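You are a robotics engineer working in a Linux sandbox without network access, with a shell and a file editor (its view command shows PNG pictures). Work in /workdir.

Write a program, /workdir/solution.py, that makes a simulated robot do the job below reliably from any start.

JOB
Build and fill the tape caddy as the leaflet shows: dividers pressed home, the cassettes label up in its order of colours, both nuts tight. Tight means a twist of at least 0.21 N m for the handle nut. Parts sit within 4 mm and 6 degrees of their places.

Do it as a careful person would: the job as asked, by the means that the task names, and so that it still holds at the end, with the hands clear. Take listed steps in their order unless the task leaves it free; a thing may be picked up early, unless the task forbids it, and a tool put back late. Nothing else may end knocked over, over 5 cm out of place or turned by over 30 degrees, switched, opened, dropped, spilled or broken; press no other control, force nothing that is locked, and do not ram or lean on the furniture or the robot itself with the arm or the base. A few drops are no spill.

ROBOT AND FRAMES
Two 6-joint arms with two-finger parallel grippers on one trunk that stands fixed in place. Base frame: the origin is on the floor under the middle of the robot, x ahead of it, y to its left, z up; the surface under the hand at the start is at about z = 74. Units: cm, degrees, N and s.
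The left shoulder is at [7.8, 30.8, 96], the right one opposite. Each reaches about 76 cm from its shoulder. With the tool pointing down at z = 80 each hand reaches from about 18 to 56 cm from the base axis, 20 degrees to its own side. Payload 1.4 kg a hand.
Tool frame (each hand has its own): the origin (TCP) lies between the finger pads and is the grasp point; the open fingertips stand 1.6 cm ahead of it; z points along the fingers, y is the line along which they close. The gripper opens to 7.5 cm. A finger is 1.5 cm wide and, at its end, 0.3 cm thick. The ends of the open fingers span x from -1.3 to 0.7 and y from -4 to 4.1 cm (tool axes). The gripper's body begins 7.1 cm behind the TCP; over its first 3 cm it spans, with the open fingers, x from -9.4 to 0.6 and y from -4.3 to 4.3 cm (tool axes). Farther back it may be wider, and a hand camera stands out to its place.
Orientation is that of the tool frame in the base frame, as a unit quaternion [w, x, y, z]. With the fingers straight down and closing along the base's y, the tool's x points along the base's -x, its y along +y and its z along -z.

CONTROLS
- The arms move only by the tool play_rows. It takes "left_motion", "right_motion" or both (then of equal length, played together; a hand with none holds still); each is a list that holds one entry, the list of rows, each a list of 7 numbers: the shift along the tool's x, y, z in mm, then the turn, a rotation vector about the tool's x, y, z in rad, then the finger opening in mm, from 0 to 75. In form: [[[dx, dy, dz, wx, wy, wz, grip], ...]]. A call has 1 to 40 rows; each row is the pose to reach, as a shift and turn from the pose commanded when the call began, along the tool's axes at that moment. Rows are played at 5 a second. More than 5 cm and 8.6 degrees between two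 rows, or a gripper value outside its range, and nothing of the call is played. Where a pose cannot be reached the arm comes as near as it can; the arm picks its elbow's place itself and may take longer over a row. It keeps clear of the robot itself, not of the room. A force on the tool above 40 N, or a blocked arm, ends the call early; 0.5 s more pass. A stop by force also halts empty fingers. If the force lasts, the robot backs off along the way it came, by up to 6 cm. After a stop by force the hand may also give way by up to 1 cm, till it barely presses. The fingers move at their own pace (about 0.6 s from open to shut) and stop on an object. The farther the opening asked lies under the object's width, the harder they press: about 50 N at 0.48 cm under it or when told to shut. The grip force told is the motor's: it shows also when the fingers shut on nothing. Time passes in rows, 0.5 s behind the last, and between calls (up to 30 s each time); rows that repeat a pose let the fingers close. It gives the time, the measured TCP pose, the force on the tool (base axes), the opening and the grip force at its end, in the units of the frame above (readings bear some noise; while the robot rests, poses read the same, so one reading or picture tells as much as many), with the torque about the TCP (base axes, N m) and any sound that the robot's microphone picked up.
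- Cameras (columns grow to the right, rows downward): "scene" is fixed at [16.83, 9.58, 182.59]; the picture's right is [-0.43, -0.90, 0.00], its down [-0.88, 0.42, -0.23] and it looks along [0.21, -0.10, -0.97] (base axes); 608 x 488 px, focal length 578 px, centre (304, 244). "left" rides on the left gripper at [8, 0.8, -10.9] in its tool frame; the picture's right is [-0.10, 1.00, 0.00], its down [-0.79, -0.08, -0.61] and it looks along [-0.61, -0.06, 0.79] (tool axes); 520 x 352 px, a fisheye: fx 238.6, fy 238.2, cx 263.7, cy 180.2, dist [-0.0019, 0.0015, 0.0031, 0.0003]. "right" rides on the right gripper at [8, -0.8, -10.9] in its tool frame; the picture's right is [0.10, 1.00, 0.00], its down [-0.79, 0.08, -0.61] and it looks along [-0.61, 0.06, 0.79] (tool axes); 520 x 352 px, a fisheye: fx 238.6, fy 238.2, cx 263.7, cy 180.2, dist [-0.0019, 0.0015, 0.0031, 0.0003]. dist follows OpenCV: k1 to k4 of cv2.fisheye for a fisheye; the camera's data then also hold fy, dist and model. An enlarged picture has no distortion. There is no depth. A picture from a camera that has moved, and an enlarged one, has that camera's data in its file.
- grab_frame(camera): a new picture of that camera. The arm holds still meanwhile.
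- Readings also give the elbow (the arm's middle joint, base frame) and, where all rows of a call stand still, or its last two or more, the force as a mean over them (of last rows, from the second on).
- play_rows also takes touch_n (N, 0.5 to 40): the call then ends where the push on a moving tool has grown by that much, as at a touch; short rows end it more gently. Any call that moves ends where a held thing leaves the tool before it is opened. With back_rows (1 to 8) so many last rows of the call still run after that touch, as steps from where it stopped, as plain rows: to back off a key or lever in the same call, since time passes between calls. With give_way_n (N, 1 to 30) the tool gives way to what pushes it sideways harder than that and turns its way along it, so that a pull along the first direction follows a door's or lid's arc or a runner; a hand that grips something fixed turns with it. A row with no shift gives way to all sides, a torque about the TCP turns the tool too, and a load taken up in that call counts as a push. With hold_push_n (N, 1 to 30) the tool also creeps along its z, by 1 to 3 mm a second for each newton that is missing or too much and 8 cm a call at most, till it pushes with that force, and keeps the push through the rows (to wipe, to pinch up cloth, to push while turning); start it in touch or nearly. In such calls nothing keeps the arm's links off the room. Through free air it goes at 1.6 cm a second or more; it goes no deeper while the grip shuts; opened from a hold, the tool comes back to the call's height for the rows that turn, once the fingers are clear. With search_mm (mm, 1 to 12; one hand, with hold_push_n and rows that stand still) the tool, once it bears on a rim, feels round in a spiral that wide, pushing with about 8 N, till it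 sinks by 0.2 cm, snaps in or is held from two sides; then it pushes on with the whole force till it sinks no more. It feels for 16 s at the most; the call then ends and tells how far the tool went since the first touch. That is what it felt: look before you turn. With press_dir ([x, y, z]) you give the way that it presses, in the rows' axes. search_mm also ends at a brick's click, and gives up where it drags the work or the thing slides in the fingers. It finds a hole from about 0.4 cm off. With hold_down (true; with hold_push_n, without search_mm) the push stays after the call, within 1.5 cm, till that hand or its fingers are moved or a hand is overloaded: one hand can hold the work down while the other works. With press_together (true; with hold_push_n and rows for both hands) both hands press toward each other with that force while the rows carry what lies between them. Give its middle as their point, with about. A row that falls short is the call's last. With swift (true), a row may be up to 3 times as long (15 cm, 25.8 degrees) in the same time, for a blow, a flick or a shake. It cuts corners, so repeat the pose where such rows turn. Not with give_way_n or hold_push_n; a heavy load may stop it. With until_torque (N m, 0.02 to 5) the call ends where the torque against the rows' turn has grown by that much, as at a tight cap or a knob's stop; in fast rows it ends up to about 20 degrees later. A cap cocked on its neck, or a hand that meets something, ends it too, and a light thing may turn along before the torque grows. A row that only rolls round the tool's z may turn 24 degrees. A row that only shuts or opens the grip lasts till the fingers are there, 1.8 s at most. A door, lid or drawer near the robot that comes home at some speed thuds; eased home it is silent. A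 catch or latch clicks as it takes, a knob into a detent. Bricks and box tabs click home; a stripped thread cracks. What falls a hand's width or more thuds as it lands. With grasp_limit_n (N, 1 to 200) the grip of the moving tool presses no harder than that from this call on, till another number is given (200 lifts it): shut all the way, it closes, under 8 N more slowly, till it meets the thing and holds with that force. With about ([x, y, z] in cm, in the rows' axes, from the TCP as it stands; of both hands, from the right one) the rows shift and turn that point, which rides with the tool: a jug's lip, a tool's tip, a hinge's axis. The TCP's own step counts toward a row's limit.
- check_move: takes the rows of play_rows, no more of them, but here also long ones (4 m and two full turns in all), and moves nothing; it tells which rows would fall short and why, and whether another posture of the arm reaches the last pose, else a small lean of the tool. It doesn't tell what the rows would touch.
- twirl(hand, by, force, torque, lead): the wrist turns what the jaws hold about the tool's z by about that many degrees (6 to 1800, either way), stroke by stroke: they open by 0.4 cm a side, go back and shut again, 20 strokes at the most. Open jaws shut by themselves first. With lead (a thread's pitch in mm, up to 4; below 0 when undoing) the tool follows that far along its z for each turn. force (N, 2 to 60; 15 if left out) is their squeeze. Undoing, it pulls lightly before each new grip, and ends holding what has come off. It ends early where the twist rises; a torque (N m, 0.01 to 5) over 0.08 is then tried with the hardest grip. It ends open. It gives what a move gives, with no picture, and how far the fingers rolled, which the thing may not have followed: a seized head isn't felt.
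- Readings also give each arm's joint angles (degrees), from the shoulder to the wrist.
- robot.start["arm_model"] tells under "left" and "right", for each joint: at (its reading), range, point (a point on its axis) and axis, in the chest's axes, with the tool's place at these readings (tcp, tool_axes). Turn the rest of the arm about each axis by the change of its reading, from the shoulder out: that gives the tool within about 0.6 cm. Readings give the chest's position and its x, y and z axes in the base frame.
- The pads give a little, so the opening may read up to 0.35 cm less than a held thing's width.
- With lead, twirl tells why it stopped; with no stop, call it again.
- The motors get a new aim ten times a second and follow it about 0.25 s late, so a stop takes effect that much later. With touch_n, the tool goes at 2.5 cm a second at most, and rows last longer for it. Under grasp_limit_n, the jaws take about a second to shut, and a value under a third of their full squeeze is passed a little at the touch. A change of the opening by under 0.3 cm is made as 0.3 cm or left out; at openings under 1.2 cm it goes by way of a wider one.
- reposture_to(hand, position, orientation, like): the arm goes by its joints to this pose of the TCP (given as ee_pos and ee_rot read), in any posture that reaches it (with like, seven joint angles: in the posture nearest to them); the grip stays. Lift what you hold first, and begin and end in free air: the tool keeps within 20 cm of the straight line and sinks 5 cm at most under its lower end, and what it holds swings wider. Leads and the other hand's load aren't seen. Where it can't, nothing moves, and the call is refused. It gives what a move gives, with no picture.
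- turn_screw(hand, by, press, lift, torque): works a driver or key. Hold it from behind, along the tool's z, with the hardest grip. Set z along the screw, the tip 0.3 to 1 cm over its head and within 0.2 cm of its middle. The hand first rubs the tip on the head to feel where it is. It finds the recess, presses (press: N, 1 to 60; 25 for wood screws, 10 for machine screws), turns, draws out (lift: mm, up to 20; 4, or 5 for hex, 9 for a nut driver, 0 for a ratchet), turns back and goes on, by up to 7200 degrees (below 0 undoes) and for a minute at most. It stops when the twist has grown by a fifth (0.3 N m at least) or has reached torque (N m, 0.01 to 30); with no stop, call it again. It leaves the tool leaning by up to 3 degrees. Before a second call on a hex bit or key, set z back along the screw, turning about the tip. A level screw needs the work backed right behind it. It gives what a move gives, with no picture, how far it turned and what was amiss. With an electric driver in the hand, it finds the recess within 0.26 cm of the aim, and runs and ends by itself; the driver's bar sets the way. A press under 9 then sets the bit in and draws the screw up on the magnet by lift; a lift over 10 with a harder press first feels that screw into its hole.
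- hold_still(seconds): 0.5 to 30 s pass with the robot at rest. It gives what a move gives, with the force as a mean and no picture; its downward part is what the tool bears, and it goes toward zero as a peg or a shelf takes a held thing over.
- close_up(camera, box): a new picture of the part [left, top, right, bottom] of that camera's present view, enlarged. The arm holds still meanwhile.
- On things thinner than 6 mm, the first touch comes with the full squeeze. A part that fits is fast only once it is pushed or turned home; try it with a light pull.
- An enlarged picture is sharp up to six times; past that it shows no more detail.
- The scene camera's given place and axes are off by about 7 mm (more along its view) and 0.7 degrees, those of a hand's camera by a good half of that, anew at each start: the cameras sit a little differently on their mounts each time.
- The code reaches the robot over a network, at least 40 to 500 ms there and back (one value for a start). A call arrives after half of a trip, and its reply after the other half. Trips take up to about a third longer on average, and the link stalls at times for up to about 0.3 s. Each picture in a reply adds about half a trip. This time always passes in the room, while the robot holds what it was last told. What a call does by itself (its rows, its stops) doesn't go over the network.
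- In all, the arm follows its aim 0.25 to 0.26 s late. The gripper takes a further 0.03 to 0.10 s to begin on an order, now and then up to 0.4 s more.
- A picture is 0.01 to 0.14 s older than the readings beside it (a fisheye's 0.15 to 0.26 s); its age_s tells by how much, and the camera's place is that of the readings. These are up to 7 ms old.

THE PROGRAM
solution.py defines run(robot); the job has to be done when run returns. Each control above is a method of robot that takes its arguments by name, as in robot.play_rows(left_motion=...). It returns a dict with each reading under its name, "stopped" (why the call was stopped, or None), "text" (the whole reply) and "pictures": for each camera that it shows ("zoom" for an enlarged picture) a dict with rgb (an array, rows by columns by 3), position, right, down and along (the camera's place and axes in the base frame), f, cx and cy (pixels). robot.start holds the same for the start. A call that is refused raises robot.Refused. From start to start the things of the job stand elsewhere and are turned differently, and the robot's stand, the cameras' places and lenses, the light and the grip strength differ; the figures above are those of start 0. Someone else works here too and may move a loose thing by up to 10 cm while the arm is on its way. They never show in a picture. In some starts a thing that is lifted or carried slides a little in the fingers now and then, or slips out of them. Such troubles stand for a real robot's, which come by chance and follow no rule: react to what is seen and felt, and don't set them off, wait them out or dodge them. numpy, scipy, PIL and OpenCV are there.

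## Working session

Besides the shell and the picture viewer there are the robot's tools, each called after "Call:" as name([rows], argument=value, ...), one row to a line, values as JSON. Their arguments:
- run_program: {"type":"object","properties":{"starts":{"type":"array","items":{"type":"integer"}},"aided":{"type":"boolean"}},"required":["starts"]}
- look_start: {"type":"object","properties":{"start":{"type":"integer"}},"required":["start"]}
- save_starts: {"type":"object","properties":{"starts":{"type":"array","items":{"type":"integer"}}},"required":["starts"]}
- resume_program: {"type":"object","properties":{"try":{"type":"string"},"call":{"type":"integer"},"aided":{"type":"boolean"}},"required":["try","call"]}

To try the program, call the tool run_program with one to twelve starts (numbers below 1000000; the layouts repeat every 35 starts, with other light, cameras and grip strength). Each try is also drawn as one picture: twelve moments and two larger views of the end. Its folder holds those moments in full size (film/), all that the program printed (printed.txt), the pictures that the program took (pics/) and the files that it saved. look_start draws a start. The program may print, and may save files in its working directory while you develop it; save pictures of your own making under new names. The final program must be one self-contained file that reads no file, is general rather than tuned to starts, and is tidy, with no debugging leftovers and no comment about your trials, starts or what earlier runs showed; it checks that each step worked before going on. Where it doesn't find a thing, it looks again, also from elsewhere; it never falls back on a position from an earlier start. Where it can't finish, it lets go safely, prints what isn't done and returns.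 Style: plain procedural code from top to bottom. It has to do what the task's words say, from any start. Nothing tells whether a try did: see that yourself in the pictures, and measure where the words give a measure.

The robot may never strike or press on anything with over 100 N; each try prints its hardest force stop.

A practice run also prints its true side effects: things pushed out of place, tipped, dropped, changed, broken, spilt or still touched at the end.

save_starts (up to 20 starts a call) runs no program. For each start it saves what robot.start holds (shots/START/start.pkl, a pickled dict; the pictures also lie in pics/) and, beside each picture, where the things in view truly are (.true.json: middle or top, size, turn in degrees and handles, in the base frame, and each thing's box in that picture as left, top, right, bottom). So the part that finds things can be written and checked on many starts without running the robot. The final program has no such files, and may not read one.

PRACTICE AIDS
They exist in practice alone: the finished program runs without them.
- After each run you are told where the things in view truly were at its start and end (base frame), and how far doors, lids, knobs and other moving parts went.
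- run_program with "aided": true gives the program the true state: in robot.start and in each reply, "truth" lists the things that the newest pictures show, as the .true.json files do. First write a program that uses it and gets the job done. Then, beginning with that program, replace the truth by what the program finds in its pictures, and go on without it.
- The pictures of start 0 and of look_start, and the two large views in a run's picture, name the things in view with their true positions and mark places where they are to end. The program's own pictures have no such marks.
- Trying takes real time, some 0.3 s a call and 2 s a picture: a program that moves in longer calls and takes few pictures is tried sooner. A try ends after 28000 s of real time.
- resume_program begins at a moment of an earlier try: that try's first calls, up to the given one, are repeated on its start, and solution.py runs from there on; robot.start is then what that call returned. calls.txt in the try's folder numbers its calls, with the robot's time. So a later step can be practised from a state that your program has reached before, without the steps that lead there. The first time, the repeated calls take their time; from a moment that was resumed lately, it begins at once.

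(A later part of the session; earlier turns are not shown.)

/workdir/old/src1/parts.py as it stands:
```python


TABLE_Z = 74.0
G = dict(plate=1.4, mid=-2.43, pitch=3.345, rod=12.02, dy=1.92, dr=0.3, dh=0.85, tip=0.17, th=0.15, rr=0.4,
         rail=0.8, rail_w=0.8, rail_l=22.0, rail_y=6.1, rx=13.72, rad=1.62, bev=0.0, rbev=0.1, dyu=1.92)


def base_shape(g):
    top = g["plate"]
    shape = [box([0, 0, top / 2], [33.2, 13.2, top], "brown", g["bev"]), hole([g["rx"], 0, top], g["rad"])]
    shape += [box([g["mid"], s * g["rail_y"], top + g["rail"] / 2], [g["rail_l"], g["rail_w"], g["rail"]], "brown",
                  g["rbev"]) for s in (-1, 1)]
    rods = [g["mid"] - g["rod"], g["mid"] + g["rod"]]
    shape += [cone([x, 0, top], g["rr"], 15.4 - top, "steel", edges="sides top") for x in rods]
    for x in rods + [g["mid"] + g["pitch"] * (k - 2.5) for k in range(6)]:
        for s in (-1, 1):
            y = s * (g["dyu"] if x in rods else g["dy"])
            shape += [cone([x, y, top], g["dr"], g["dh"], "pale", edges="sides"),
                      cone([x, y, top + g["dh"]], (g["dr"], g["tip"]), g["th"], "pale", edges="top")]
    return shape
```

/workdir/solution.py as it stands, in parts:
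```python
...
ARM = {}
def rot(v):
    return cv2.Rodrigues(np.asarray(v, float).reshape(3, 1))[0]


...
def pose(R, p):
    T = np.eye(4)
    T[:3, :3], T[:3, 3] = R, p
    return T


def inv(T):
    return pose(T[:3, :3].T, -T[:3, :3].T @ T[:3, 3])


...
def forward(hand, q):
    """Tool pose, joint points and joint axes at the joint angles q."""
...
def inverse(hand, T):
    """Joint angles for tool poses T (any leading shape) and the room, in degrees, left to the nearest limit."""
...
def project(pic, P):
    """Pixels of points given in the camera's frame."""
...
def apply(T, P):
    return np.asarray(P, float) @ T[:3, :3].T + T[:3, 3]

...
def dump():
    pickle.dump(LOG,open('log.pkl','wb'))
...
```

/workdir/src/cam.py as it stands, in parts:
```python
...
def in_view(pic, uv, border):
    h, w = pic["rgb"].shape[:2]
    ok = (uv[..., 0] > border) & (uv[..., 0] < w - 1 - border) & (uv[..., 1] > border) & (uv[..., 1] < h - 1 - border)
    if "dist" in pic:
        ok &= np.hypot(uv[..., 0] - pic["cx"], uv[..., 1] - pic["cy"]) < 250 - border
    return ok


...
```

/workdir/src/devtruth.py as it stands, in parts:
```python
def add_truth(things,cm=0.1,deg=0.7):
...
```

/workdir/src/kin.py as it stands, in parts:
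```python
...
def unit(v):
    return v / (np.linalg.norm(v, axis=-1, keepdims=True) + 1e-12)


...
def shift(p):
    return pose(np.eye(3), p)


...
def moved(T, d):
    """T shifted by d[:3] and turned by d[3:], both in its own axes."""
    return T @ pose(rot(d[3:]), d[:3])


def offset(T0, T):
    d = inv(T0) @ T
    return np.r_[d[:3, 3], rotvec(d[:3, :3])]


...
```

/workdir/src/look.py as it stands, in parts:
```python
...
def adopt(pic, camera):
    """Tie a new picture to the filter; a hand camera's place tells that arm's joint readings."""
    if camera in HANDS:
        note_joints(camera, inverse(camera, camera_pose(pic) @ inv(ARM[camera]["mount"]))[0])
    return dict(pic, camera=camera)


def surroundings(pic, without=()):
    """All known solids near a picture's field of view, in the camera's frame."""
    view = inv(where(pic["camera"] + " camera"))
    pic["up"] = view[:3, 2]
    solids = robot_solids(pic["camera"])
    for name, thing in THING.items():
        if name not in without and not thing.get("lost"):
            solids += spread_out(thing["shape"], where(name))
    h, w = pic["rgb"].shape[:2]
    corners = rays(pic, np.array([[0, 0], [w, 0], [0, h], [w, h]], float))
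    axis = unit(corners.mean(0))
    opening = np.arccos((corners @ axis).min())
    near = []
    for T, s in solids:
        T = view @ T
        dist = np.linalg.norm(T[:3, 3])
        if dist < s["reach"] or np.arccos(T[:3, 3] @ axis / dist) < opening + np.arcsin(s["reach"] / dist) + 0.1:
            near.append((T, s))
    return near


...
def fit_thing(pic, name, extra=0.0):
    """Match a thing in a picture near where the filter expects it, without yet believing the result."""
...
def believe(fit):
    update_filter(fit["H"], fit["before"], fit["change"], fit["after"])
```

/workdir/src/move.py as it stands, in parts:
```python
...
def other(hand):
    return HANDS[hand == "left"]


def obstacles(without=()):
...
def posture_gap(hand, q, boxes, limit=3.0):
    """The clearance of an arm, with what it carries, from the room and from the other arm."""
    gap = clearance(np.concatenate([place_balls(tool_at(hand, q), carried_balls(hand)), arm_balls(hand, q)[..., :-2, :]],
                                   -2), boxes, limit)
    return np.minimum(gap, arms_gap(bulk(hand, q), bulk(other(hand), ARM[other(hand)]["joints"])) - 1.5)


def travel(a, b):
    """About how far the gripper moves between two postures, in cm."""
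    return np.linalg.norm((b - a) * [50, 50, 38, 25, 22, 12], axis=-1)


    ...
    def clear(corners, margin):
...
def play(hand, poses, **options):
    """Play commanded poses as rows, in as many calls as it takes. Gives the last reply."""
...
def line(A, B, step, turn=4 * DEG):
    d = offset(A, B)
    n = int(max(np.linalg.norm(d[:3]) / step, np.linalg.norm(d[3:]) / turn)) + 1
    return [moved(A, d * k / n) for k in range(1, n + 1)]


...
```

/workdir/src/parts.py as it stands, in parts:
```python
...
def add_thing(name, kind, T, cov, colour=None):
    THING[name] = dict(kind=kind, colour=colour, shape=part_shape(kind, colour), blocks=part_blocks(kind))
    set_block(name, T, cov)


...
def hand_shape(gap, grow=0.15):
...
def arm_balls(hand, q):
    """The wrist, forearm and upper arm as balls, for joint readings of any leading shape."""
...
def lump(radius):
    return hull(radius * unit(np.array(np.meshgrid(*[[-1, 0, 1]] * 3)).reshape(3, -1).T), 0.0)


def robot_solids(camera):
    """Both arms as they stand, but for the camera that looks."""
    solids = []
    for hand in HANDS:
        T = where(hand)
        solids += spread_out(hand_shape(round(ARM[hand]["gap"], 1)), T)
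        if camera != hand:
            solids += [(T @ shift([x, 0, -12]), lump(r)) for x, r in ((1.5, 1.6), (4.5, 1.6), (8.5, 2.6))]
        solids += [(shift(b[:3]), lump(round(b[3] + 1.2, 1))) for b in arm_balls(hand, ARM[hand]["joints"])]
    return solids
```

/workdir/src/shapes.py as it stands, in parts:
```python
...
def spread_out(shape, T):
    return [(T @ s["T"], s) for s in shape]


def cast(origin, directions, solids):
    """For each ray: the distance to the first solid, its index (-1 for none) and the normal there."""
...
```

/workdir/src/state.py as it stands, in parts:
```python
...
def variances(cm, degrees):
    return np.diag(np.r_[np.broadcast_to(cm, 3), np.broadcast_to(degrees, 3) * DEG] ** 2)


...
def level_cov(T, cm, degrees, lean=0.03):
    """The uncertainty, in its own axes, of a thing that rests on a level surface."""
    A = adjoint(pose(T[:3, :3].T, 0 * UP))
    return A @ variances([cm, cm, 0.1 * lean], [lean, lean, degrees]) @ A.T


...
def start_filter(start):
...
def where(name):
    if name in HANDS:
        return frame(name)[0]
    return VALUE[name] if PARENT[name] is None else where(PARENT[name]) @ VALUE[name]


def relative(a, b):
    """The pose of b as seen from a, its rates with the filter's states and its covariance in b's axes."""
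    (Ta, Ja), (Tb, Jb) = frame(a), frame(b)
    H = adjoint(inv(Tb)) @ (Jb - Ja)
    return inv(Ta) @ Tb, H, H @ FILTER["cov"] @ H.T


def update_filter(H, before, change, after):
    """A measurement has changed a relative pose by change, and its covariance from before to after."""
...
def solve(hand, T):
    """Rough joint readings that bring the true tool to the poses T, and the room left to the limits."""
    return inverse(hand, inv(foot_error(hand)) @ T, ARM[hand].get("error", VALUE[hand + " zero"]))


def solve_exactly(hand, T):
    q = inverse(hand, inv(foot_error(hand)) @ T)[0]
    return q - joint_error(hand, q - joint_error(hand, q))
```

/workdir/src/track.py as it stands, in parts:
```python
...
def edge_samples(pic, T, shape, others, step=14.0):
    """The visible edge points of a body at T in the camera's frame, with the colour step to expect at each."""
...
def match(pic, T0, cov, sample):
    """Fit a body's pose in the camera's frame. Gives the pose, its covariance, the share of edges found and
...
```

```bash
cd /workdir && cat >> src/look.py <<'E'


def corners_of(name):
    thing = THING[name]
    signs = np.array(np.meshgrid([-1, 1], [-1, 1], [-1, 1])).reshape(3, -1).T
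    return apply(where(name), np.vstack([apply(T, signs * half) for T, half in thing["blocks"]]))


def snapshot(camera, points=None, border=8):
    """A new picture: the camera's whole view, or an enlarged one of the part that holds the points."""
    robot = LINK["robot"]
    if points is not None:
        lens = ARM[camera]["lens"] if camera in HANDS else ROOM["lens"]
        h, w = lens["rgb"].shape[:2]
        P = apply(inv(where(camera + " camera")), points)
        uv = project(lens, P[P[:, 2] > 1])
        if len(uv):
            low, high = np.clip(uv.min(0) - border, 0, [w, h]), np.clip(uv.max(0) + border, 0, [w, h])
            middle, half = (low + high) / 2, np.maximum((high - low) / 2, w / 13)
            frame_box = np.clip(np.r_[middle - half, middle + half], 0, [w, h, w, h]).astype(int)
            if (high - low).min() > 4 and half.max() < (150 if camera in HANDS else 280):
                return adopt(robot.close_up(camera=camera, box=frame_box.tolist())["pictures"]["zoom"], camera)
    return adopt(robot.grab_frame(camera=camera)["pictures"][camera], camera)


FINGER_OUTER = [(0.6, y, z) for y, z in ((4.18, 0.6), (4.29, 0), (4.43, -0.8), (4.69, -1.6), (5.11, -2.6), (5.94, -4.6))]
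FINGER_INNER = [(x, 3.75, z) for x, z in ((-4.33, -3.8), (-3.72, -3), (-3.07, -2), (-2.44, -1), (-1.85, 0))]
FINGER_TIP = [(0.6, 3.86, 1.54), (0.6, 3.88, 1.54)]


def calibrate_mount(hand, pics):
    """Find where the camera sits from the open fingers' outline in the mean of several pictures."""
    pic = {key: pics[0][key] for key in ("f", "fy", "cx", "cy", "dist")}
    pic["rgb"] = np.mean([p["rgb"] for p in pics], 0)
    X, tangent, edge = [], [], []
    for s in (-1, 1):
        for chain in (FINGER_OUTER, FINGER_INNER, FINGER_TIP):
            for a, b in zip(np.array(chain) * [1, s, 1], np.array(chain[1:]) * [1, s, 1]):
                X += [a + (b - a) * k for k in (0.17, 0.5, 0.83)]
                tangent += [s * unit(b - a)] * 3
                edge += [len(edge)] * 3

    def sample(T, step):
        P = apply(T, X)
        along = unit(project(pic, apply(T, np.array(X) + 0.01 * np.array(tangent))) - project(pic, P))
        return dict(X=np.array(X), across=along[:, ::-1] * [1, -1], change=np.full((len(X), 3), 3 ** -0.5),
                    known=np.ones(len(X), bool), edge=np.array(edge), dist=np.linalg.norm(P, axis=1))

    T0, H, cov = relative(hand + " camera", hand)
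    cov = cov + variances(0.04, 0.6)
    T, after, share, _ = match(pic, T0, cov, sample)
    log("mount", hand, share, T[:3, 3], T0[:3, 3])
    if share > 0.6:
        update_filter(H, cov, offset(T0, T), after)
    return share > 0.6


def find_view(hand, points, distances, liking=None, hidden=(), seed=0, slopes=(28, 85)):
    """A posture from which the hand's camera sees the points well, or None. liking(sight) adds a cost."""
    rng, n = np.random.default_rng(seed), 5000
    target = (points.min(0) + points.max(0)) / 2
    az, slope = rng.uniform(0, 2 * np.pi, n), rng.uniform(*slopes, n) * DEG
    sight = -np.column_stack([np.cos(slope) * np.cos(az), np.cos(slope) * np.sin(az), np.sin(slope)])
    right = unit(np.cross(sight, rng.standard_normal((n, 3))))
    aim = Rotation.from_rotvec(np.column_stack([rng.uniform(-24, -8, n), rng.uniform(-10, 10, n), np.zeros(n)]) * DEG)
    C = pose(np.stack([right, np.cross(sight, right), sight], -1) @ aim.as_matrix(),
             target - sight * rng.uniform(*distances, (n, 1)))
    q, room = solve(hand, C @ inv(VALUE[hand + " camera"]))
    cost = travel(ARM[hand]["joints"], q) / 60 + (liking(sight) if liking else 0) + 0.1 * np.maximum(12 - room, 0)
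    order = np.flatnonzero(room > 4)
    order = order[np.argsort(cost[order])][:300]
    order = order[posture_gap(hand, q[order], obstacles()) > 2.5] if len(order) else order
    solids = [pair for name, thing in THING.items() if name not in hidden
              for pair in spread_out(thing["shape"][:1], where(name))] + arm_solids(other(hand))
    own = spread_out(hand_shape(round(ARM[hand]["gap"], 1)), inv(VALUE[hand + " camera"]))
    if ARM[hand]["held"]:
        own += spread_out(THING[ARM[hand]["held"]]["shape"][:1], inv(VALUE[hand + " camera"]) @ VALUE[ARM[hand]["held"]])
    best = (np.inf, None)
    for k in order[:60]:
        if cost[k] > best[0]:
            break
        P = apply(inv(C[k]), points)
        dist = np.linalg.norm(P, axis=1)
        seen = in_view(ARM[hand]["lens"], project(ARM[hand]["lens"], P), 12) & (cast(0 * UP, unit(P), own)[1] < 0)
        seen &= cast(C[k, :3, 3], unit(points - C[k, :3, 3]), solids)[0] > dist - 0.4
        if cost[k] + 6 * (1 - seen.mean()) < best[0] and seen.mean() > 0.3:
            best = (cost[k] + 6 * (1 - seen.mean()), q[k])
    return best[1]
E
python - <<'E'
s=open('/workdir/src/parts.py').read()
a=s.index('def robot_solids')
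s=s[:a]+'''def arm_solids(hand, with_camera=True):
    T = where(hand)
    solids = spread_out(hand_shape(round(ARM[hand]["gap"], 1)), T)
    if with_camera:
        solids += [(T @ shift([x, 0, -12]), lump(r)) for x, r in ((1.5, 1.6), (4.5, 1.6), (8.5, 2.6))]
    return solids + [(shift(b[:3]), lump(round(b[3] + 1.2, 1))) for b in arm_balls(hand, ARM[hand]["joints"])]
'''
open('/workdir/src/parts.py','w').write(s)
s=open('/workdir/src/look.py').read()
s=s.replace('solids = robot_solids(pic["camera"])','solids = [pair for hand in HANDS for pair in arm_solids(hand, hand != pic["camera"])]')
open('/workdir/src/look.py','w').write(s)
E
cat > src/devrun.py <<'E'


import sys,pickle,time,os,traceback
np.set_printoptions(precision=2,suppress=True,linewidth=200)
DEV=dict(n=0,calls=0,t0=time.time(),clock=0,file=None)
def log(*w):
    print('[%d %.0fs %.0f]'%(DEV['calls'],DEV['clock'],time.time()-DEV['t0']),*[('%.3g'%x if isinstance(x,float) else x) for x in w],file=DEV['file'],flush=True)
def bgr(pic,scale=1): return cv2.resize(np.ascontiguousarray(pic['rgb'][...,::-1]),None,fx=scale,fy=scale,interpolation=cv2.INTER_CUBIC if scale>=1 else cv2.INTER_AREA)
def dots(im,uv,scale=1,col=(0,0,255),r=14):
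    for u in uv: cv2.circle(im,(int(((u[0]+.5)*scale-.5)*16),int(((u[1]+.5)*scale-.5)*16)),r,col,-1,cv2.LINE_AA,4)
    return im
def draw(pic,names=None,scale=1,im=None,col=(0,0,255),step=9.0):
    if im is None: im=bgr(pic,scale)
    for n in names or THING:
        T=relative(pic['camera']+' camera',n)[0]
        m=edge_samples(pic,T,THING[n]['shape'],surroundings(pic,[n]),step)
        dots(im,project(pic,apply(T,m['X'])),scale,col)
    return im
def keep(pic,names,tag=''):
    im=draw(pic,names) if names else bgr(pic); cv2.putText(im,'%d %s %s'%(DEV['calls'],pic['camera'],tag),(4,16),0,0.55,(255,0,255),2)
    cv2.imwrite('o%04d.jpg'%DEV['calls'],im)
STATE=lambda:(VALUE,BLOCK,PARENT,THING,FILTER,ARM,ROOM)
def checkpoint(tag=''):
    pickle.dump(STATE(),open('state%04d.pkl'%DEV['calls'],'wb')); log('checkpoint',tag)
def restore(path):
    for d,s in zip(STATE(),pickle.load(open(path,'rb'))): d.clear(); d.update(s)
    DEV['calls']=int(path[-8:-4])
class Spy:
    def __init__(s,robot): s.r=robot; s.start=robot.start; s.Refused=robot.Refused
    def __getattr__(s,name):
        f=getattr(s.r,name)
        def call(**kw):
            r=f(**kw); DEV['calls']+=1; DEV['clock']=r.get('clock',DEV['clock'])
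            if 'truth' in r: DEV['truth']=r['truth']
            odd={k:v for k,v in r.items() if not k.startswith(('left_','right_','chest')) and k not in('clock','pictures','text','truth') and v is not None}
            if odd: log(name,'ODD',odd)
            return r
        return call
def dev_begin(robot):
    DEV['file']=open('log.txt','w'); LINK['robot']=Spy(robot)
E
cat > build.py <<'E'
import sys
mods='kin state cam shapes parts track look move plan'.split()+sys.argv[1:]
open('/workdir/solution.py','w').write(''.join(open(f'/workdir/src/{m}.py').read() for m in mods))
E
cat > src/exp1.py <<'E'
def see(cam,names,points=None,tag='',border=8):
    pic=snapshot(cam,np.vstack([corners_of(n) for n in names]) if points is None else points,border)
    for n in names:
        f=fit_thing(pic,n)
        log('see',cam,n,'share %.2f n %d surprise %.1f'%(f['share'],f['count'],f['surprise']),f['change']*[1,1,1,57,57,57])
        if f['share']>0.45 and f['count']>8: believe(f)
    keep(pic,names,tag)
    return pic
def calib():
    for hand in HANDS:
        pics=[];sights=[]
        for k in range(5):
            q=find_view(hand,corners_of('base'),(32,42) if k<2 else (24,36),lambda s:sum(3*np.exp(-np.sum((s-o)**2,1)/0.3) for o in sights)+0*s[:,0],['base'],seed=k)
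            log('view',np.degrees(q),go(hand,q))
            sights.append(unit(where('base')[:3,3]-where(hand+' camera')[:3,3]))
            pic=snapshot(hand); pics.append(pic)
            f=fit_thing(pic,'base'); log('see',hand,'share %.2f n %d surprise %.1f'%(f['share'],f['count'],f['surprise']),f['change']*[1,1,1,57,57,57])
            if f['share']>0.45: believe(f)
            keep(pic,['base'])
        calibrate_mount(hand,pics)
        log('park',go(hand,np.radians([-25,-10,95,65,90,0])))
def run(robot):
    dev_begin(robot); d=robot.start
    start_filter(d); ROOM['lens']=d['pictures']['scene']; add_truth(d['truth'])
    T=shift([36.14,31.83,75.2])@pose(where('yellow')[:3,:3],0*UP); add_thing('rack','rack',T,level_cov(T,.1,.5))
    for k,p in enumerate(([58.92,-4.25,74.55],[54,28.02,74.55])): add_thing('nut %d'%(k+1),'nut',shift(p),level_cov(shift(p),.1,.01))
    ROOM['edge']=np.array([1,0,25.]); ROOM['fixed'].append((shift([74,6,85]),np.array([10,22,14.])))
    log(list(THING))
    calib()
    for k in VALUE:
        if k.split()[0] in HANDS: log(k,np.degrees(VALUE[k]) if VALUE[k].ndim==1 else VALUE[k][:3,3])
    checkpoint()
    # fine positioning data
    hand='right'; rng=np.random.default_rng(0); data=[]
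    for P,yaw,tilt in (([45,-3,92],20,35),([38,-12,88],0,0)):
        T=pose(rot([0,0,yaw*DEG])@rot([0,-tilt*DEG,0])@np.diag([-1.,1,-1]),P)
        go(hand,solve_exactly(hand,T)); q0=inverse(hand,ARM[hand]['command'])[0]
        for dq in [0,.1,.2,.3,.5,1,1,.9,.8,.7,.6,.5,.4,.3,.2,0,-1,-.9,-.7,-.5,-.3,0]:
            q=q0+dq*DEG
            r=play(hand,[forward(hand,q)[0]]*2)
            log(dq,np.degrees(ARM[hand]['joints']-q0),r[hand+'_force'])
E
python build.py devrun devtruth exp1
```

```text
(no output)
```

Call:
run_program(starts=[0], aided=true)

```text
start 0: the program ran to its end; ended at 116 s after 69 calls; force stops 0; side effects: none; picture: runs/009_start0/film.png
truly, at the start (base frame, cm): caddy base middle [45.0, -1.0, 81.7], turned -90.0 degrees; caddy upright middle [44.5, -25.1, 79.2], turned -116.0 degrees; caddy upright middle [44.5, -33.1, 79.2], turned -112.0 degrees; caddy handle middle [32.9, -5.9, 74.8], turned 80.0 degrees; head cleaner bottle middle [31.7, -24.2, 77.7], turned -170.0 degrees; green cassette middle [36.6, 28.6, 78.0], turned -83.0 degrees; red cassette middle [35.3, 38.4, 78.0], turned -83.0 degrees; blue cassette middle [37.4, 22.0, 78.0], turned -83.0 degrees; yellow cassette middle [36.1, 31.8, 78.0], turned -83.0 degrees; purple cassette middle [34.9, 41.6, 78.0], turned -83.0 degrees; orange cassette middle [37.0, 25.3, 78.0], turned -83.0 degrees; black cassette middle [35.7, 35.1, 78.0], turned -83.0 degrees; tape divider middle [38.0, -24.4, 74.7], turned 0.0 degrees; tape divider middle [54.5, -38.0, 74.7], turned 166.0 degrees; tape divider middle [31.2, -31.5, 74.7], turned -102.0 degrees; tape divider middle [57.1, 4.8, 74.7], turned 44.0 degrees
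truly, at the end (base frame, cm): caddy base middle [45.0, -1.0, 81.7], turned -90.0 degrees; caddy upright middle [44.5, -25.1, 79.2], turned -116.0 degrees; caddy upright middle [44.5, -33.1, 79.2], turned -112.0 degrees; caddy handle middle [32.9, -5.9, 74.8], turned 80.0 degrees; head cleaner bottle middle [31.7, -24.2, 77.7], turned -170.0 degrees; green cassette middle [36.6, 28.6, 78.0], turned -83.0 degrees; red cassette middle [35.3, 38.4, 78.0], turned -83.0 degrees; blue cassette middle [37.4, 22.0, 78.0], turned -83.0 degrees; yellow cassette middle [36.1, 31.8, 78.0], turned -83.0 degrees; purple cassette middle [34.9, 41.6, 78.0], turned -83.0 degrees; orange cassette middle [37.0, 25.3, 78.0], turned -83.0 degrees; black cassette middle [35.7, 35.1, 78.0], turned -83.0 degrees; tape divider middle [38.0, -24.4, 74.7], turned 0.0 degrees; tape divider middle [54.5, -38.0, 74.7], turned 166.0 degrees; tape divider middle [31.2, -31.5, 74.7], turned -102.0 degrees; tape divider middle [57.1, 4.8, 74.7], turned 44.0 degrees
```

```bash
cd /workdir; cat runs/009_start0/log.txt; cat runs/009_start0/printed.txt; tail -5 runs/009_start0/calls.txt
```

```text
[0 0s 0] ['base', 'upright 1', 'upright 2', 'handle', 'bottle', 'green', 'red', 'blue', 'yellow', 'purple', 'orange', 'black', 'divider 1', 'divider 2', 'divider 3', 'divider 4', 'rack', 'nut 1', 'nut 2']
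[1 4s 2] play_rows ODD {"left joints allow a turn about the tool's z of": [60.0, -180.0]}
[1 4s 2] view [  8.81  18.01  86.15  69.61  58.7  -54.6 ] True
[2 4s 4] grab_frame ODD {'taken': ''}
[2 4s 4] see left share 0.86 n 308 surprise 4.1 [ 0.42 -1.81  0.23 -3.91 -1.54  0.05]
[3 8s 7] play_rows ODD {"left joints allow a turn about the tool's z of": [190.0, -50.0]}
[3 8s 7] view [ 49.74  25.69  73.21  65.36 105.57  62.23] True
[4 8s 8] grab_frame ODD {'taken': ''}
[4 8s 8] see left share 0.82 n 311 surprise 3.1 [ 0.07  0.19 -0.41 -0.43  0.26  0.17]
[5 15s 12] play_rows ODD {"left joints allow a turn about the tool's z of": [30.0, -60.0]}
[5 15s 12] view [ 43.48  35.85  57.69  71.2   97.38 -86.63] True
[6 15s 13] grab_frame ODD {'taken': ''}
[6 15s 13] see left share 0.91 n 279 surprise 3.2 [-0.06  0.43  0.31  0.02  0.11  0.25]
[7 20s 16] play_rows ODD {"left joints allow a turn about the tool's z of": [160.0, -80.0]}
[7 20s 16] view [ 62.31   8.32 103.37  46.63 115.57  39.2 ] True
[8 20s 17] grab_frame ODD {'taken': ''}
[8 20s 17] see left share 0.84 n 293 surprise 0.5 [ 0.07 -0.01  0.01 -0.1  -0.12  0.09]
[9 23s 19] play_rows ODD {"left joints allow a turn about the tool's z of": [110.0, -130.0]}
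[9 23s 19] view [ 43.17  -5.64 120.96  38.36  97.4   -6.25] True
[10 23s 19] grab_frame ODD {'taken': ''}
[10 23s 19] see left share 0.80 n 297 surprise 2.8 [-0.09  0.08 -0.08 -0.06 -0.05  0.29]
[10 23s 20] mount left 0.983 [ 0.   -0.22 13.34] [-0.02 -0.48 13.52]
[11 27s 22] play_rows ODD {"left joints allow a turn about the tool's z of": [120.0, -120.0]}
[11 27s 22] park True
[12 30s 24] play_rows ODD {"right joints allow a turn about the tool's z of": [80.0, -160.0]}
[12 30s 24] view [22.66  2.77 91.33 59.06 73.71 34.38] True
[13 30s 25] grab_frame ODD {'taken': ''}
[13 30s 25] see right share 0.89 n 288 surprise 0.6 [ 0.29  0.18  0.05 -0.59  0.16 -1.78]
[14 36s 28] play_rows ODD {"right joints allow a turn about the tool's z of": [230.0, -10.0]}
[14 36s 28] view [  12.84   14.27   96.12   46.88   52.82 -101.51] True
[15 36s 29] grab_frame ODD {'taken': ''}
[15 36s 29] see right share 0.83 n 277 surprise 2.0 [ 0.14 -0.08 -0.07  0.26 -0.52 -0.43]
[16 41s 32] play_rows ODD {"right joints allow a turn about the tool's z of": [230.0, -10.0]}
[16 41s 32] view [  69.12   40.62   79.     74.25  141.9  -105.38] True
[17 41s 32] grab_frame ODD {'taken': ''}
[17 41s 32] see right share 0.92 n 339 surprise 7.0 [-1.23 -0.81 -0.09 -0.01  1.15  0.73]
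[18 47s 35] play_rows ODD {"right joints allow a turn about the tool's z of": [90.0, -150.0]}
[19 51s 37] play_rows ODD {"right joints allow a turn about the tool's z of": [20.0, -220.0]}
[19 51s 37] view [ 65.25   7.5  101.91  59.7  125.87  92.43] True
[20 51s 38] grab_frame ODD {'taken': ''}
[20 51s 38] see right share 0.87 n 291 surprise 5.5 [ 0.14  0.26  0.15  0.2   0.29 -0.22]
[21 55s 40] play_rows ODD {"right joints allow a turn about the tool's z of": [110.0, -130.0]}
[21 55s 40] view [  6.12   8.51 119.07  21.66  44.49  12.04] True
[22 55s 41] grab_frame ODD {'taken': ''}
[22 55s 41] see right share 0.89 n 329 surprise 0.9 [ 0.03  0.08 -0.03  0.08  0.06 -0.07]
[22 55s 41] mount right 1 [-0.21  0.06 13.17] [-0.21  0.07 13.2 ]
[23 59s 43] play_rows ODD {"right joints allow a turn about the tool's z of": [120.0, -120.0]}
[23 59s 43] park True
[23 59s 43] left foot [ 4.95 29.98 91.87]
[23 59s 43] left zero [ 0.74 -0.05 -0.26 -2.63  2.29  0.15]
[23 59s 43] left sag [0.   0.04 0.   0.68 0.77 0.49]
[23 59s 43] left play [ 0.   -0.   -0.    0.   -0.   -0.02]
[23 59s 43] left camera [  7.97   0.74 -10.67]
[23 59s 43] right foot [  6.45 -30.01  91.89]
[23 59s 43] right zero [-0.3   0.3  -0.07  0.82 -1.24 -1.97]
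[23 59s 43] right sag [0.   0.06 0.02 0.7  0.69 0.48]
[23 59s 43] right play [ 0.  0. -0.  0. -0. -0.]
[23 59s 43] right camera [  8.13  -0.6  -10.35]
[23 59s 43] checkpoint 
[24 63s 45] play_rows ODD {"right joints allow a turn about the tool's z of": [100.0, -140.0]}
[25 64s 46] play_rows ODD {"right joints allow a turn about the tool's z of": [100.0, -140.0]}
[25 64s 46] 0 [-0.1  -0.22 -0.01  0.33 -0.11 -0.17] [0.0, -0.5, 0.4]
[26 65s 46] play_rows ODD {"right joints allow a turn about the tool's z of": [100.0, -140.0]}
[26 65s 46] 0.1 [-0.17 -0.07  0.22  0.04 -0.19 -0.2 ] [-0.2, -2.1, -0.4]
[27 66s 47] play_rows ODD {"right joints allow a turn about the tool's z of": [100.0, -140.0]}
[27 66s 47] 0.2 [ 0.03  0.1   0.12  0.16 -0.1  -0.23] [-0.2, -1.5, -1.0]
[28 67s 47] play_rows ODD {"right joints allow a turn about the tool's z of": [100.0, -140.0]}
[28 67s 47] 0.3 [0.26 0.16 0.22 0.43 0.27 0.07] [-1.2, -1.3, -1.7]
[29 68s 48] play_rows ODD {"right joints allow a turn about the tool's z of": [100.0, -140.0]}
[29 68s 48] 0.5 [0.24 0.37 0.36 0.41 0.07 0.04] [0.4, -0.3, 1.5]
[30 70s 49] play_rows ODD {"right joints allow a turn about the tool's z of": [100.0, -140.0]}
[30 70s 49] 1 [0.77 0.87 0.93 1.06 0.73 0.6 ] [0.5, 0.0, 1.2]
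[31 71s 49] play_rows ODD {"right joints allow a turn about the tool's z of": [100.0, -140.0]}
[31 71s 49] 1 [0.77 0.87 0.93 1.06 0.73 0.6 ] [0.6, -0.3, 0.9]
[32 72s 50] play_rows ODD {"right joints allow a turn about the tool's z of": [100.0, -140.0]}
[32 72s 50] 0.9 [0.78 0.88 0.88 1.11 0.73 0.61] [-1.1, -1.8, 0.7]
[33 73s 50] play_rows ODD {"right joints allow a turn about the tool's z of": [100.0, -140.0]}
[33 73s 50] 0.8 [0.61 0.85 0.9  0.9  0.52 0.6 ] [-0.3, -0.8, -0.8]
[34 74s 51] play_rows ODD {"right joints allow a turn about the tool's z of": [100.0, -140.0]}
[34 74s 51] 0.7 [0.66 0.87 0.24 1.16 0.63 0.67] [2.3, 1.1, 0.6]
[35 75s 52] play_rows ODD {"right joints allow a turn about the tool's z of": [100.0, -140.0]}
[35 75s 52] 0.6 [0.42 0.73 0.59 0.81 0.3  0.52] [0.3, -0.4, -1.6]
[36 76s 52] play_rows ODD {"right joints allow a turn about the tool's z of": [100.0, -140.0]}
[36 76s 52] 0.5 [0.41 0.85 0.   0.95 0.51 0.63] [-0.5, -0.9, -0.9]
[37 78s 53] play_rows ODD {"right joints allow a turn about the tool's z of": [100.0, -140.0]}
[37 78s 53] 0.4 [0.32 0.65 0.06 0.83 0.46 0.54] [0.6, 0.9, 0.6]
[38 79s 54] play_rows ODD {"right joints allow a turn about the tool's z of": [100.0, -140.0]}
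[38 79s 54] 0.3 [ 0.32  0.72 -0.31  0.99  0.44  0.64] [0.1, -0.5, -1.0]
[39 80s 55] play_rows ODD {"right joints allow a turn about the tool's z of": [100.0, -140.0]}
[39 80s 55] 0.2 [ 0.27  0.53 -0.22  0.61  0.3   0.32] [1.1, 1.1, 0.8]
[40 81s 55] play_rows ODD {"right joints allow a turn about the tool's z of": [100.0, -140.0]}
[40 81s 55] 0 [ 0.23  0.31 -0.33  0.5   0.25  0.34] [1.3, 2.0, -0.5]
[41 82s 56] play_rows ODD {"right joints allow a turn about the tool's z of": [100.0, -130.0]}
[41 82s 56] -1 [-0.94 -0.73 -1.01 -0.57 -0.81 -0.62] [-0.1, -0.2, -0.3]
[42 83s 57] play_rows ODD {"right joints allow a turn about the tool's z of": [100.0, -130.0]}
[42 83s 57] -0.9 [-0.94 -0.64 -1.23 -0.44 -0.81 -0.61] [1.6, 1.0, -0.2]
[43 84s 57] play_rows ODD {"right joints allow a turn about the tool's z of": [100.0, -140.0]}
[43 84s 57] -0.7 [-0.66 -0.52 -0.91 -0.65 -0.52 -0.53] [2.0, 1.4, 0.7]
[44 86s 58] play_rows ODD {"right joints allow a turn about the tool's z of": [100.0, -140.0]}
[44 86s 58] -0.5 [-0.36 -0.47 -0.6  -0.54 -0.35 -0.46] [-1.2, -0.9, -1.3]
[45 87s 59] play_rows ODD {"right joints allow a turn about the tool's z of": [100.0, -140.0]}
[45 87s 59] -0.3 [-0.4  -0.2  -0.5  -0.33 -0.55 -0.49] [0.5, 0.3, 0.7]
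[46 88s 60] play_rows ODD {"right joints allow a turn about the tool's z of": [100.0, -140.0]}
[46 88s 60] 0 [-0.02  0.1  -0.43  0.14 -0.17 -0.09] [-1.3, -1.3, -0.4]
[47 91s 61] play_rows ODD {"right joints allow a turn about the tool's z of": [90.0, -150.0]}
[48 92s 62] play_rows ODD {"right joints allow a turn about the tool's z of": [90.0, -150.0]}
[48 92s 62] 0 [-0.08  0.08 -0.68  0.6   0.33 -0.23] [-0.9, -0.3, -0.1]
[49 93s 63] play_rows ODD {"right joints allow a turn about the tool's z of": [90.0, -150.0]}
[49 93s 63] 0.1 [-0.03  0.08 -0.15  0.28  0.23  0.05] [-2.0, 0.1, 0.3]
[50 94s 64] play_rows ODD {"right joints allow a turn about the tool's z of": [90.0, -150.0]}
[50 94s 64] 0.2 [ 0.14  0.2   0.14  0.28  0.27 -0.01] [-0.9, -1.9, -0.5]
[51 96s 64] play_rows ODD {"right joints allow a turn about the tool's z of": [90.0, -150.0]}
[51 96s 64] 0.3 [0.18 0.12 0.57 0.08 0.32 0.03] [-1.4, -0.1, -0.4]
[52 97s 65] play_rows ODD {"right joints allow a turn about the tool's z of": [90.0, -150.0]}
[52 97s 65] 0.5 [0.27 0.39 0.35 0.6  0.41 0.13] [-0.8, 0.2, 1.1]
[53 98s 66] play_rows ODD {"right joints allow a turn about the tool's z of": [90.0, -150.0]}
[53 98s 66] 1 [0.81 0.84 0.84 1.11 0.68 0.57] [0.5, -0.7, 0.2]
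[54 99s 66] play_rows ODD {"right joints allow a turn about the tool's z of": [90.0, -150.0]}
[54 99s 66] 1 [0.81 0.84 0.84 1.11 0.68 0.57] [-0.6, 0.2, -0.1]
[55 100s 67] play_rows ODD {"right joints allow a turn about the tool's z of": [90.0, -150.0]}
[55 100s 67] 0.9 [0.83 0.9  0.65 1.24 0.67 0.59] [-1.9, -0.9, -0.3]
[56 101s 68] play_rows ODD {"right joints allow a turn about the tool's z of": [90.0, -150.0]}
[56 101s 68] 0.8 [0.7  0.79 0.61 1.04 0.74 0.8 ] [-1.6, -1.3, -0.4]
[57 102s 68] play_rows ODD {"right joints allow a turn about the tool's z of": [90.0, -150.0]}
[57 102s 68] 0.7 [0.54 0.73 0.7  0.69 0.64 0.75] [0.8, 0.7, 0.8]
[58 104s 69] play_rows ODD {"right joints allow a turn about the tool's z of": [90.0, -150.0]}
[58 104s 69] 0.6 [0.48 0.99 0.04 1.1  0.64 0.81] [-0.3, -0.9, 0.4]
[59 105s 70] play_rows ODD {"right joints allow a turn about the tool's z of": [90.0, -150.0]}
[59 105s 70] 0.5 [0.37 0.8  0.33 0.58 0.61 0.69] [0.4, 0.0, -0.4]
[60 106s 70] play_rows ODD {"right joints allow a turn about the tool's z of": [90.0, -150.0]}
[60 106s 70] 0.4 [0.28 0.83 0.05 0.57 0.61 0.71] [1.1, 0.9, 0.2]
[61 107s 71] play_rows ODD {"right joints allow a turn about the tool's z of": [90.0, -150.0]}
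[61 107s 71] 0.3 [ 0.24  0.78 -0.18  0.69  0.57  0.55] [-0.1, 0.3, -0.5]
[62 108s 71] play_rows ODD {"right joints allow a turn about the tool's z of": [90.0, -150.0]}
[62 108s 71] 0.2 [ 0.16  0.55 -0.27  0.5   0.58  0.58] [2.0, 0.8, -0.8]
[63 109s 72] play_rows ODD {"right joints allow a turn about the tool's z of": [90.0, -150.0]}
[63 109s 72] 0 [ 0.    0.32 -0.24  0.13  0.23  0.42] [0.7, 1.0, -0.5]
[64 110s 73] play_rows ODD {"right joints allow a turn about the tool's z of": [90.0, -150.0]}
[64 110s 73] -1 [-0.82 -0.63 -1.4  -0.76 -0.59 -0.74] [1.8, 0.9, -0.5]
[65 112s 73] play_rows ODD {"right joints allow a turn about the tool's z of": [90.0, -150.0]}
[65 112s 73] -0.9 [-0.86 -0.48 -1.62 -0.48 -0.69 -0.66] [-1.4, 0.2, 1.0]
[66 113s 74] play_rows ODD {"right joints allow a turn about the tool's z of": [90.0, -150.0]}
[66 113s 74] -0.7 [-0.75 -0.3  -1.43 -0.33 -0.69 -0.67] [-1.3, -0.6, 0.2]
[67 114s 75] play_rows ODD {"right joints allow a turn about the tool's z of": [90.0, -150.0]}
[67 114s 75] -0.5 [-0.55 -0.31 -0.78 -0.52 -0.53 -0.7 ] [1.1, 0.2, 0.8]
[68 115s 75] play_rows ODD {"right joints allow a turn about the tool's z of": [90.0, -150.0]}
[68 115s 75] -0.3 [-0.38  0.09 -0.8  -0.17 -0.38 -0.42] [-2.8, -1.5, -0.8]
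[69 116s 76] play_rows ODD {"right joints allow a turn about the tool's z of": [90.0, -150.0]}
[69 116s 76] 0 [-0.14  0.16 -0.28  0.05 -0.54 -0.4 ] [-1.2, 0.1, 0.7]
65 111.6 s play_rows
66 112.7 s play_rows
67 113.9 s play_rows
68 115.0 s play_rows
69 116.2 s play_rows
```

```bash
cd /workdir && sed -i "s/if not k.startswith(('left_','right_','chest')) and k not in('clock','pictures','text','truth')/if not k.startswith(('left_','right_','chest')) and 'joints allow' not in k and k not in('clock','pictures','text','truth','taken')/" src/devrun.py && python - <<'E'
s=open('/workdir/src/exp1.py').read()
open('/workdir/src/exp0.py','w').write(s[:s.index('def run(robot)')])
E
cat > src/exp2.py <<'E'
def run(robot):
    dev_begin(robot); restore('/workdir/runs/009_start0/state0023.pkl')
    hand='right'; rng=np.random.default_rng(0)
    def err(T):
        W=where(hand); return np.r_[(W[:3,3]-T[:3,3])*10,np.degrees(W[:3,:3]@offset(T,W)[3:])]
    for P,yaw,tilt in (([45,-3,92],20,35),([38,-12,88],0,0)):
        T=pose(rot([0,0,yaw*DEG])@rot([0,-tilt*DEG,0])@np.diag([-1.,1,-1]),P)
        go(hand,solve_exactly(hand,T)); log('arrive',err(T))
        play(hand,[ARM[hand]['command']]*3); log('wait',err(T))
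        for dz,dx in ((0,0),(-1,0),(-0.6,0),(0,0.1),(-0.3,0)):
            D=shift([dx,0,dz]); T=D@T
            if dz or dx:
                goal=D@ARM[hand]['command']
                play(hand,line(ARM[hand]['command'],goal,0.3)+[goal]); log('move',dx,dz,err(T))
            for k in range(3):
                c=moved(ARM[hand]['command'],0.8*offset(where(hand),T))
                play(hand,[c]*2); log('   fix',err(T),'cmd-read',offset(forward(hand,ARM[hand]['joints'])[0],c)*[10,10,10,57,57,57])
E
python build.py devrun devtruth exp0 exp2
```

```text
(no output)
```

Call:
resume_program(try="009_start0", call=23)

```text
start 0: the program ran to its end; ended at 114 s after 42 calls; force stops 0; side effects: none; picture: runs/010_start0/film.png
truly, at the start (base frame, cm): caddy base middle [45.0, -1.0, 81.7], turned -90.0 degrees; caddy upright middle [44.5, -25.1, 79.2], turned -116.0 degrees; caddy upright middle [44.5, -33.1, 79.2], turned -112.0 degrees; caddy handle middle [32.9, -5.9, 74.8], turned 80.0 degrees; head cleaner bottle middle [31.7, -24.2, 77.7], turned -170.0 degrees; green cassette middle [36.6, 28.6, 78.0], turned -83.0 degrees; red cassette middle [35.3, 38.4, 78.0], turned -83.0 degrees; blue cassette middle [37.4, 22.0, 78.0], turned -83.0 degrees; yellow cassette middle [36.1, 31.8, 78.0], turned -83.0 degrees; purple cassette middle [34.9, 41.6, 78.0], turned -83.0 degrees; orange cassette middle [37.0, 25.3, 78.0], turned -83.0 degrees; black cassette middle [35.7, 35.1, 78.0], turned -83.0 degrees; tape divider middle [38.0, -24.4, 74.7], turned 0.0 degrees; tape divider middle [54.5, -38.0, 74.7], turned 166.0 degrees; tape divider middle [31.2, -31.5, 74.7], turned -102.0 degrees; tape divider middle [57.1, 4.8, 74.7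], turned 44.0 degrees
truly, at the end (base frame, cm): caddy base middle [45.0, -1.0, 81.7], turned -90.0 degrees; caddy upright middle [44.5, -25.1, 79.2], turned -116.0 degrees; caddy upright middle [44.5, -33.1, 79.2], turned -112.0 degrees; caddy handle middle [32.9, -5.9, 74.8], turned 80.0 degrees; head cleaner bottle middle [31.7, -24.2, 77.7], turned -170.0 degrees; green cassette middle [36.6, 28.6, 78.0], turned -83.0 degrees; red cassette middle [35.3, 38.4, 78.0], turned -83.0 degrees; blue cassette middle [37.4, 22.0, 78.0], turned -83.0 degrees; yellow cassette middle [36.1, 31.8, 78.0], turned -83.0 degrees; purple cassette middle [34.9, 41.6, 78.0], turned -83.0 degrees; orange cassette middle [37.0, 25.3, 78.0], turned -83.0 degrees; black cassette middle [35.7, 35.1, 78.0], turned -83.0 degrees; tape divider middle [38.0, -24.4, 74.7], turned 0.0 degrees; tape divider middle [54.5, -38.0, 74.7], turned 166.0 degrees; tape divider middle [31.2, -31.5, 74.7], turned -102.0 degrees; tape divider middle [57.1, 4.8, 74.7], turned 44.0 degrees
```

```bash
cd /workdir; cat runs/010_start0/log.txt; head -3 runs/010_start0/calls.txt
```

```text
[24 63s 33] arrive [ 0.2  -1.59  1.36  0.19  0.04  0.05]
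[25 64s 34] wait [ 0.3  -1.68  1.36  0.23  0.04 -0.06]
[26 65s 34]    fix [ 0.12 -0.71  0.35  0.06  0.13  0.02] cmd-read [ 0.6   2.12  1.38  0.21 -0.07 -0.18]
[27 66s 35]    fix [ 0.13  0.47 -0.26  0.01  0.23  0.13] cmd-read [ 0.6   1.55  0.95  0.34 -0.26 -0.11]
[28 68s 36]    fix [-0.75  0.94 -1.57 -0.12  0.1   0.21] cmd-read [-0.68  0.51  0.    0.37 -0.35  0.08]
[29 69s 36] move 0 -1 [-0.89  0.94 -0.18 -0.11 -0.01  0.2 ]
[30 70s 37]    fix [ 0.1   0.35 -0.88  0.07  0.02  0.02] cmd-read [-0.18  0.27  0.33  0.42 -0.23  0.02]
[31 72s 38]    fix [-0.3   0.74 -0.69  0.07  0.02  0.02] cmd-read [-0.54 -0.47 -0.04  0.47 -0.23 -0.  ]
[32 73s 38]    fix [-0.1   0.65 -0.68  0.07  0.02  0.02] cmd-read [-0.74 -0.95 -0.58  0.53 -0.22 -0.02]
[33 74s 39] move 0 -0.6 [-0.58 -0.49  1.05 -0.05  0.11 -0.01]
[34 75s 40]    fix [-0.36 -0.21  0.63 -0.39 -0.17 -0.37] cmd-read [-0.37 -0.1   1.81 -0.1  -0.28 -0.06]
[35 76s 40]    fix [ 0.53 -0.81 -0.57 -0.17 -0.13 -0.3 ] cmd-read [-0.52  0.83  1.06 -0.33 -0.23 -0.18]
[36 78s 41]    fix [ 0.14 -0.32 -1.39  0.08 -0.24  0.14] cmd-read [-1.31  0.99  0.08 -0.18 -0.01 -0.04]
[37 79s 42] move 0.1 0 [ 0.63  0.29 -0.14  0.28 -0.42 -0.06]
[38 80s 42]    fix [ 0.62  0.8   1.29  0.17 -0.11  0.17] cmd-read [ 1.34 -0.02  1.32 -0.01  0.29 -0.18]
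[39 81s 43]    fix [ 0.23  0.19 -0.37 -0.    0.12  0.24] cmd-read [ 1.02  0.03  0.75  0.11  0.15 -0.01]
[40 82s 44]    fix [-0.76  0.58 -0.78 -0.1  -0.01  0.2 ] cmd-read [ 0.13 -0.73  0.54  0.12  0.15  0.17]
[41 83s 44] move 0 -0.3 [-1.15 -0.05 -0.46 -0.12  0.1   0.21]
[42 84s 45]    fix [-0.35 -0.54 -0.85 -0.15  0.09 -0.04] cmd-read [-0.81  0.16  0.66  0.   -0.06  0.15]
[43 86s 45]    fix [ 0.84  0.75  0.11 -0.    0.01 -0.12] cmd-read [ 0.28 -0.42  0.21 -0.03 -0.05  0.04]
[44 87s 46]    fix [-0.05  0.15 -1.17 -0.05  0.11 -0.01] cmd-read [-0.59 -0.43 -0.62 -0.04 -0.17  0.06]
[45 90s 48] arrive [ 0.19 -0.82  0.64 -0.19 -0.14  0.16]
[46 91s 49] wait [ 0.19 -0.82  0.64 -0.19 -0.14  0.16]
[47 92s 49]    fix [-0.   -0.73  0.14 -0.19 -0.14  0.16] cmd-read [ 0.21  1.44  0.65 -0.33  0.27  0.28]
[48 94s 50]    fix [ 0.22  0.66 -0.37 -0.19  0.09 -0.07] cmd-read [ 0.36  0.62  0.26 -0.48  0.15  0.18]
[49 95s 51]    fix [-0.46  0.18 -0.94  0.17  0.42 -0.19] cmd-read [-0.16  0.61 -0.62 -0.3  -0.26  0.  ]
[50 96s 52] move 0 -1 [ 0.15  0.3   1.55  0.39  0.19 -0.19]
[51 98s 52]    fix [-1.12 -0.61 -1.03  0.28  0.3  -0.19] cmd-read [-0.73  1.09  0.54  0.13 -0.3  -0.15]
[52 99s 53]    fix [-1.24 -0.12 -0.75  0.04  0.08 -0.07] cmd-read [-1.73  1.09  0.01  0.13 -0.31 -0.19]
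[53 100s 54]    fix [ 0.04  0.76  0.02  0.03 -0.14 -0.07] cmd-read [-1.43  0.25  0.19  0.17 -0.14 -0.24]
[54 101s 55] move 0 -0.6 [ 0.75  1.01  2.11  0.15 -0.26  0.05]
[55 102s 55]    fix [-0.2   0.71 -0.47 -0.07  0.08  0.04] cmd-read [-1.14 -0.56  1.37  0.17 -0.16 -0.09]
[56 104s 56]    fix [ 0.78 -0.07  0.13 -0.07 -0.03 -0.19] cmd-read [-0.27 -0.35  1.57  0.11 -0.12 -0.29]
[57 105s 57]    fix [-0.01 -0.37 -0.36 -0.07  0.08 -0.07] cmd-read [-0.45  0.02  1.19  0.05 -0.21 -0.32]
[58 106s 57] move 0.1 0 [-0.11 -0.27 -0.86 -0.07  0.08 -0.19]
[59 107s 58]    fix [ 0.58 -0.38 -0.37  0.05 -0.03  0.16] cmd-read [ 0.07  0.22  0.49  0.11 -0.16 -0.25]
[60 108s 58]    fix [ 0.29  0.11 -0.38  0.04 -0.03  0.27] cmd-read [ 0.22  0.03  0.21  0.15 -0.13 -0.01]
[61 109s 59]    fix [ 0.39  0.32 -0.17  0.04  0.08 -0.07] cmd-read [ 0.55 -0.26  0.11  0.18 -0.23 -0.13]
[62 110s 60] move 0 -0.3 [-0.11 -0.19  0.84  0.05  0.08 -0.19]
[63 112s 60]    fix [-0.11 -0.19  0.84  0.05  0.08 -0.19] cmd-read [-0.01  0.4   1.79  0.21 -0.29 -0.4 ]
[64 113s 61]    fix [-0.21  0.77 -0.3  -0.08 -0.25  0.28] cmd-read [-0.23 -0.45  1.37  0.15 -0.01 -0.09]
[65 114s 62]    fix [-0.01 -0.31 -0.57 -0.07 -0.14  0.04] cmd-read [-0.19  0.04  0.82  0.08  0.08 -0.1 ]
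1 3.7 s play_rows
2 4.0 s grab_frame
3 8.4 s play_rows
```

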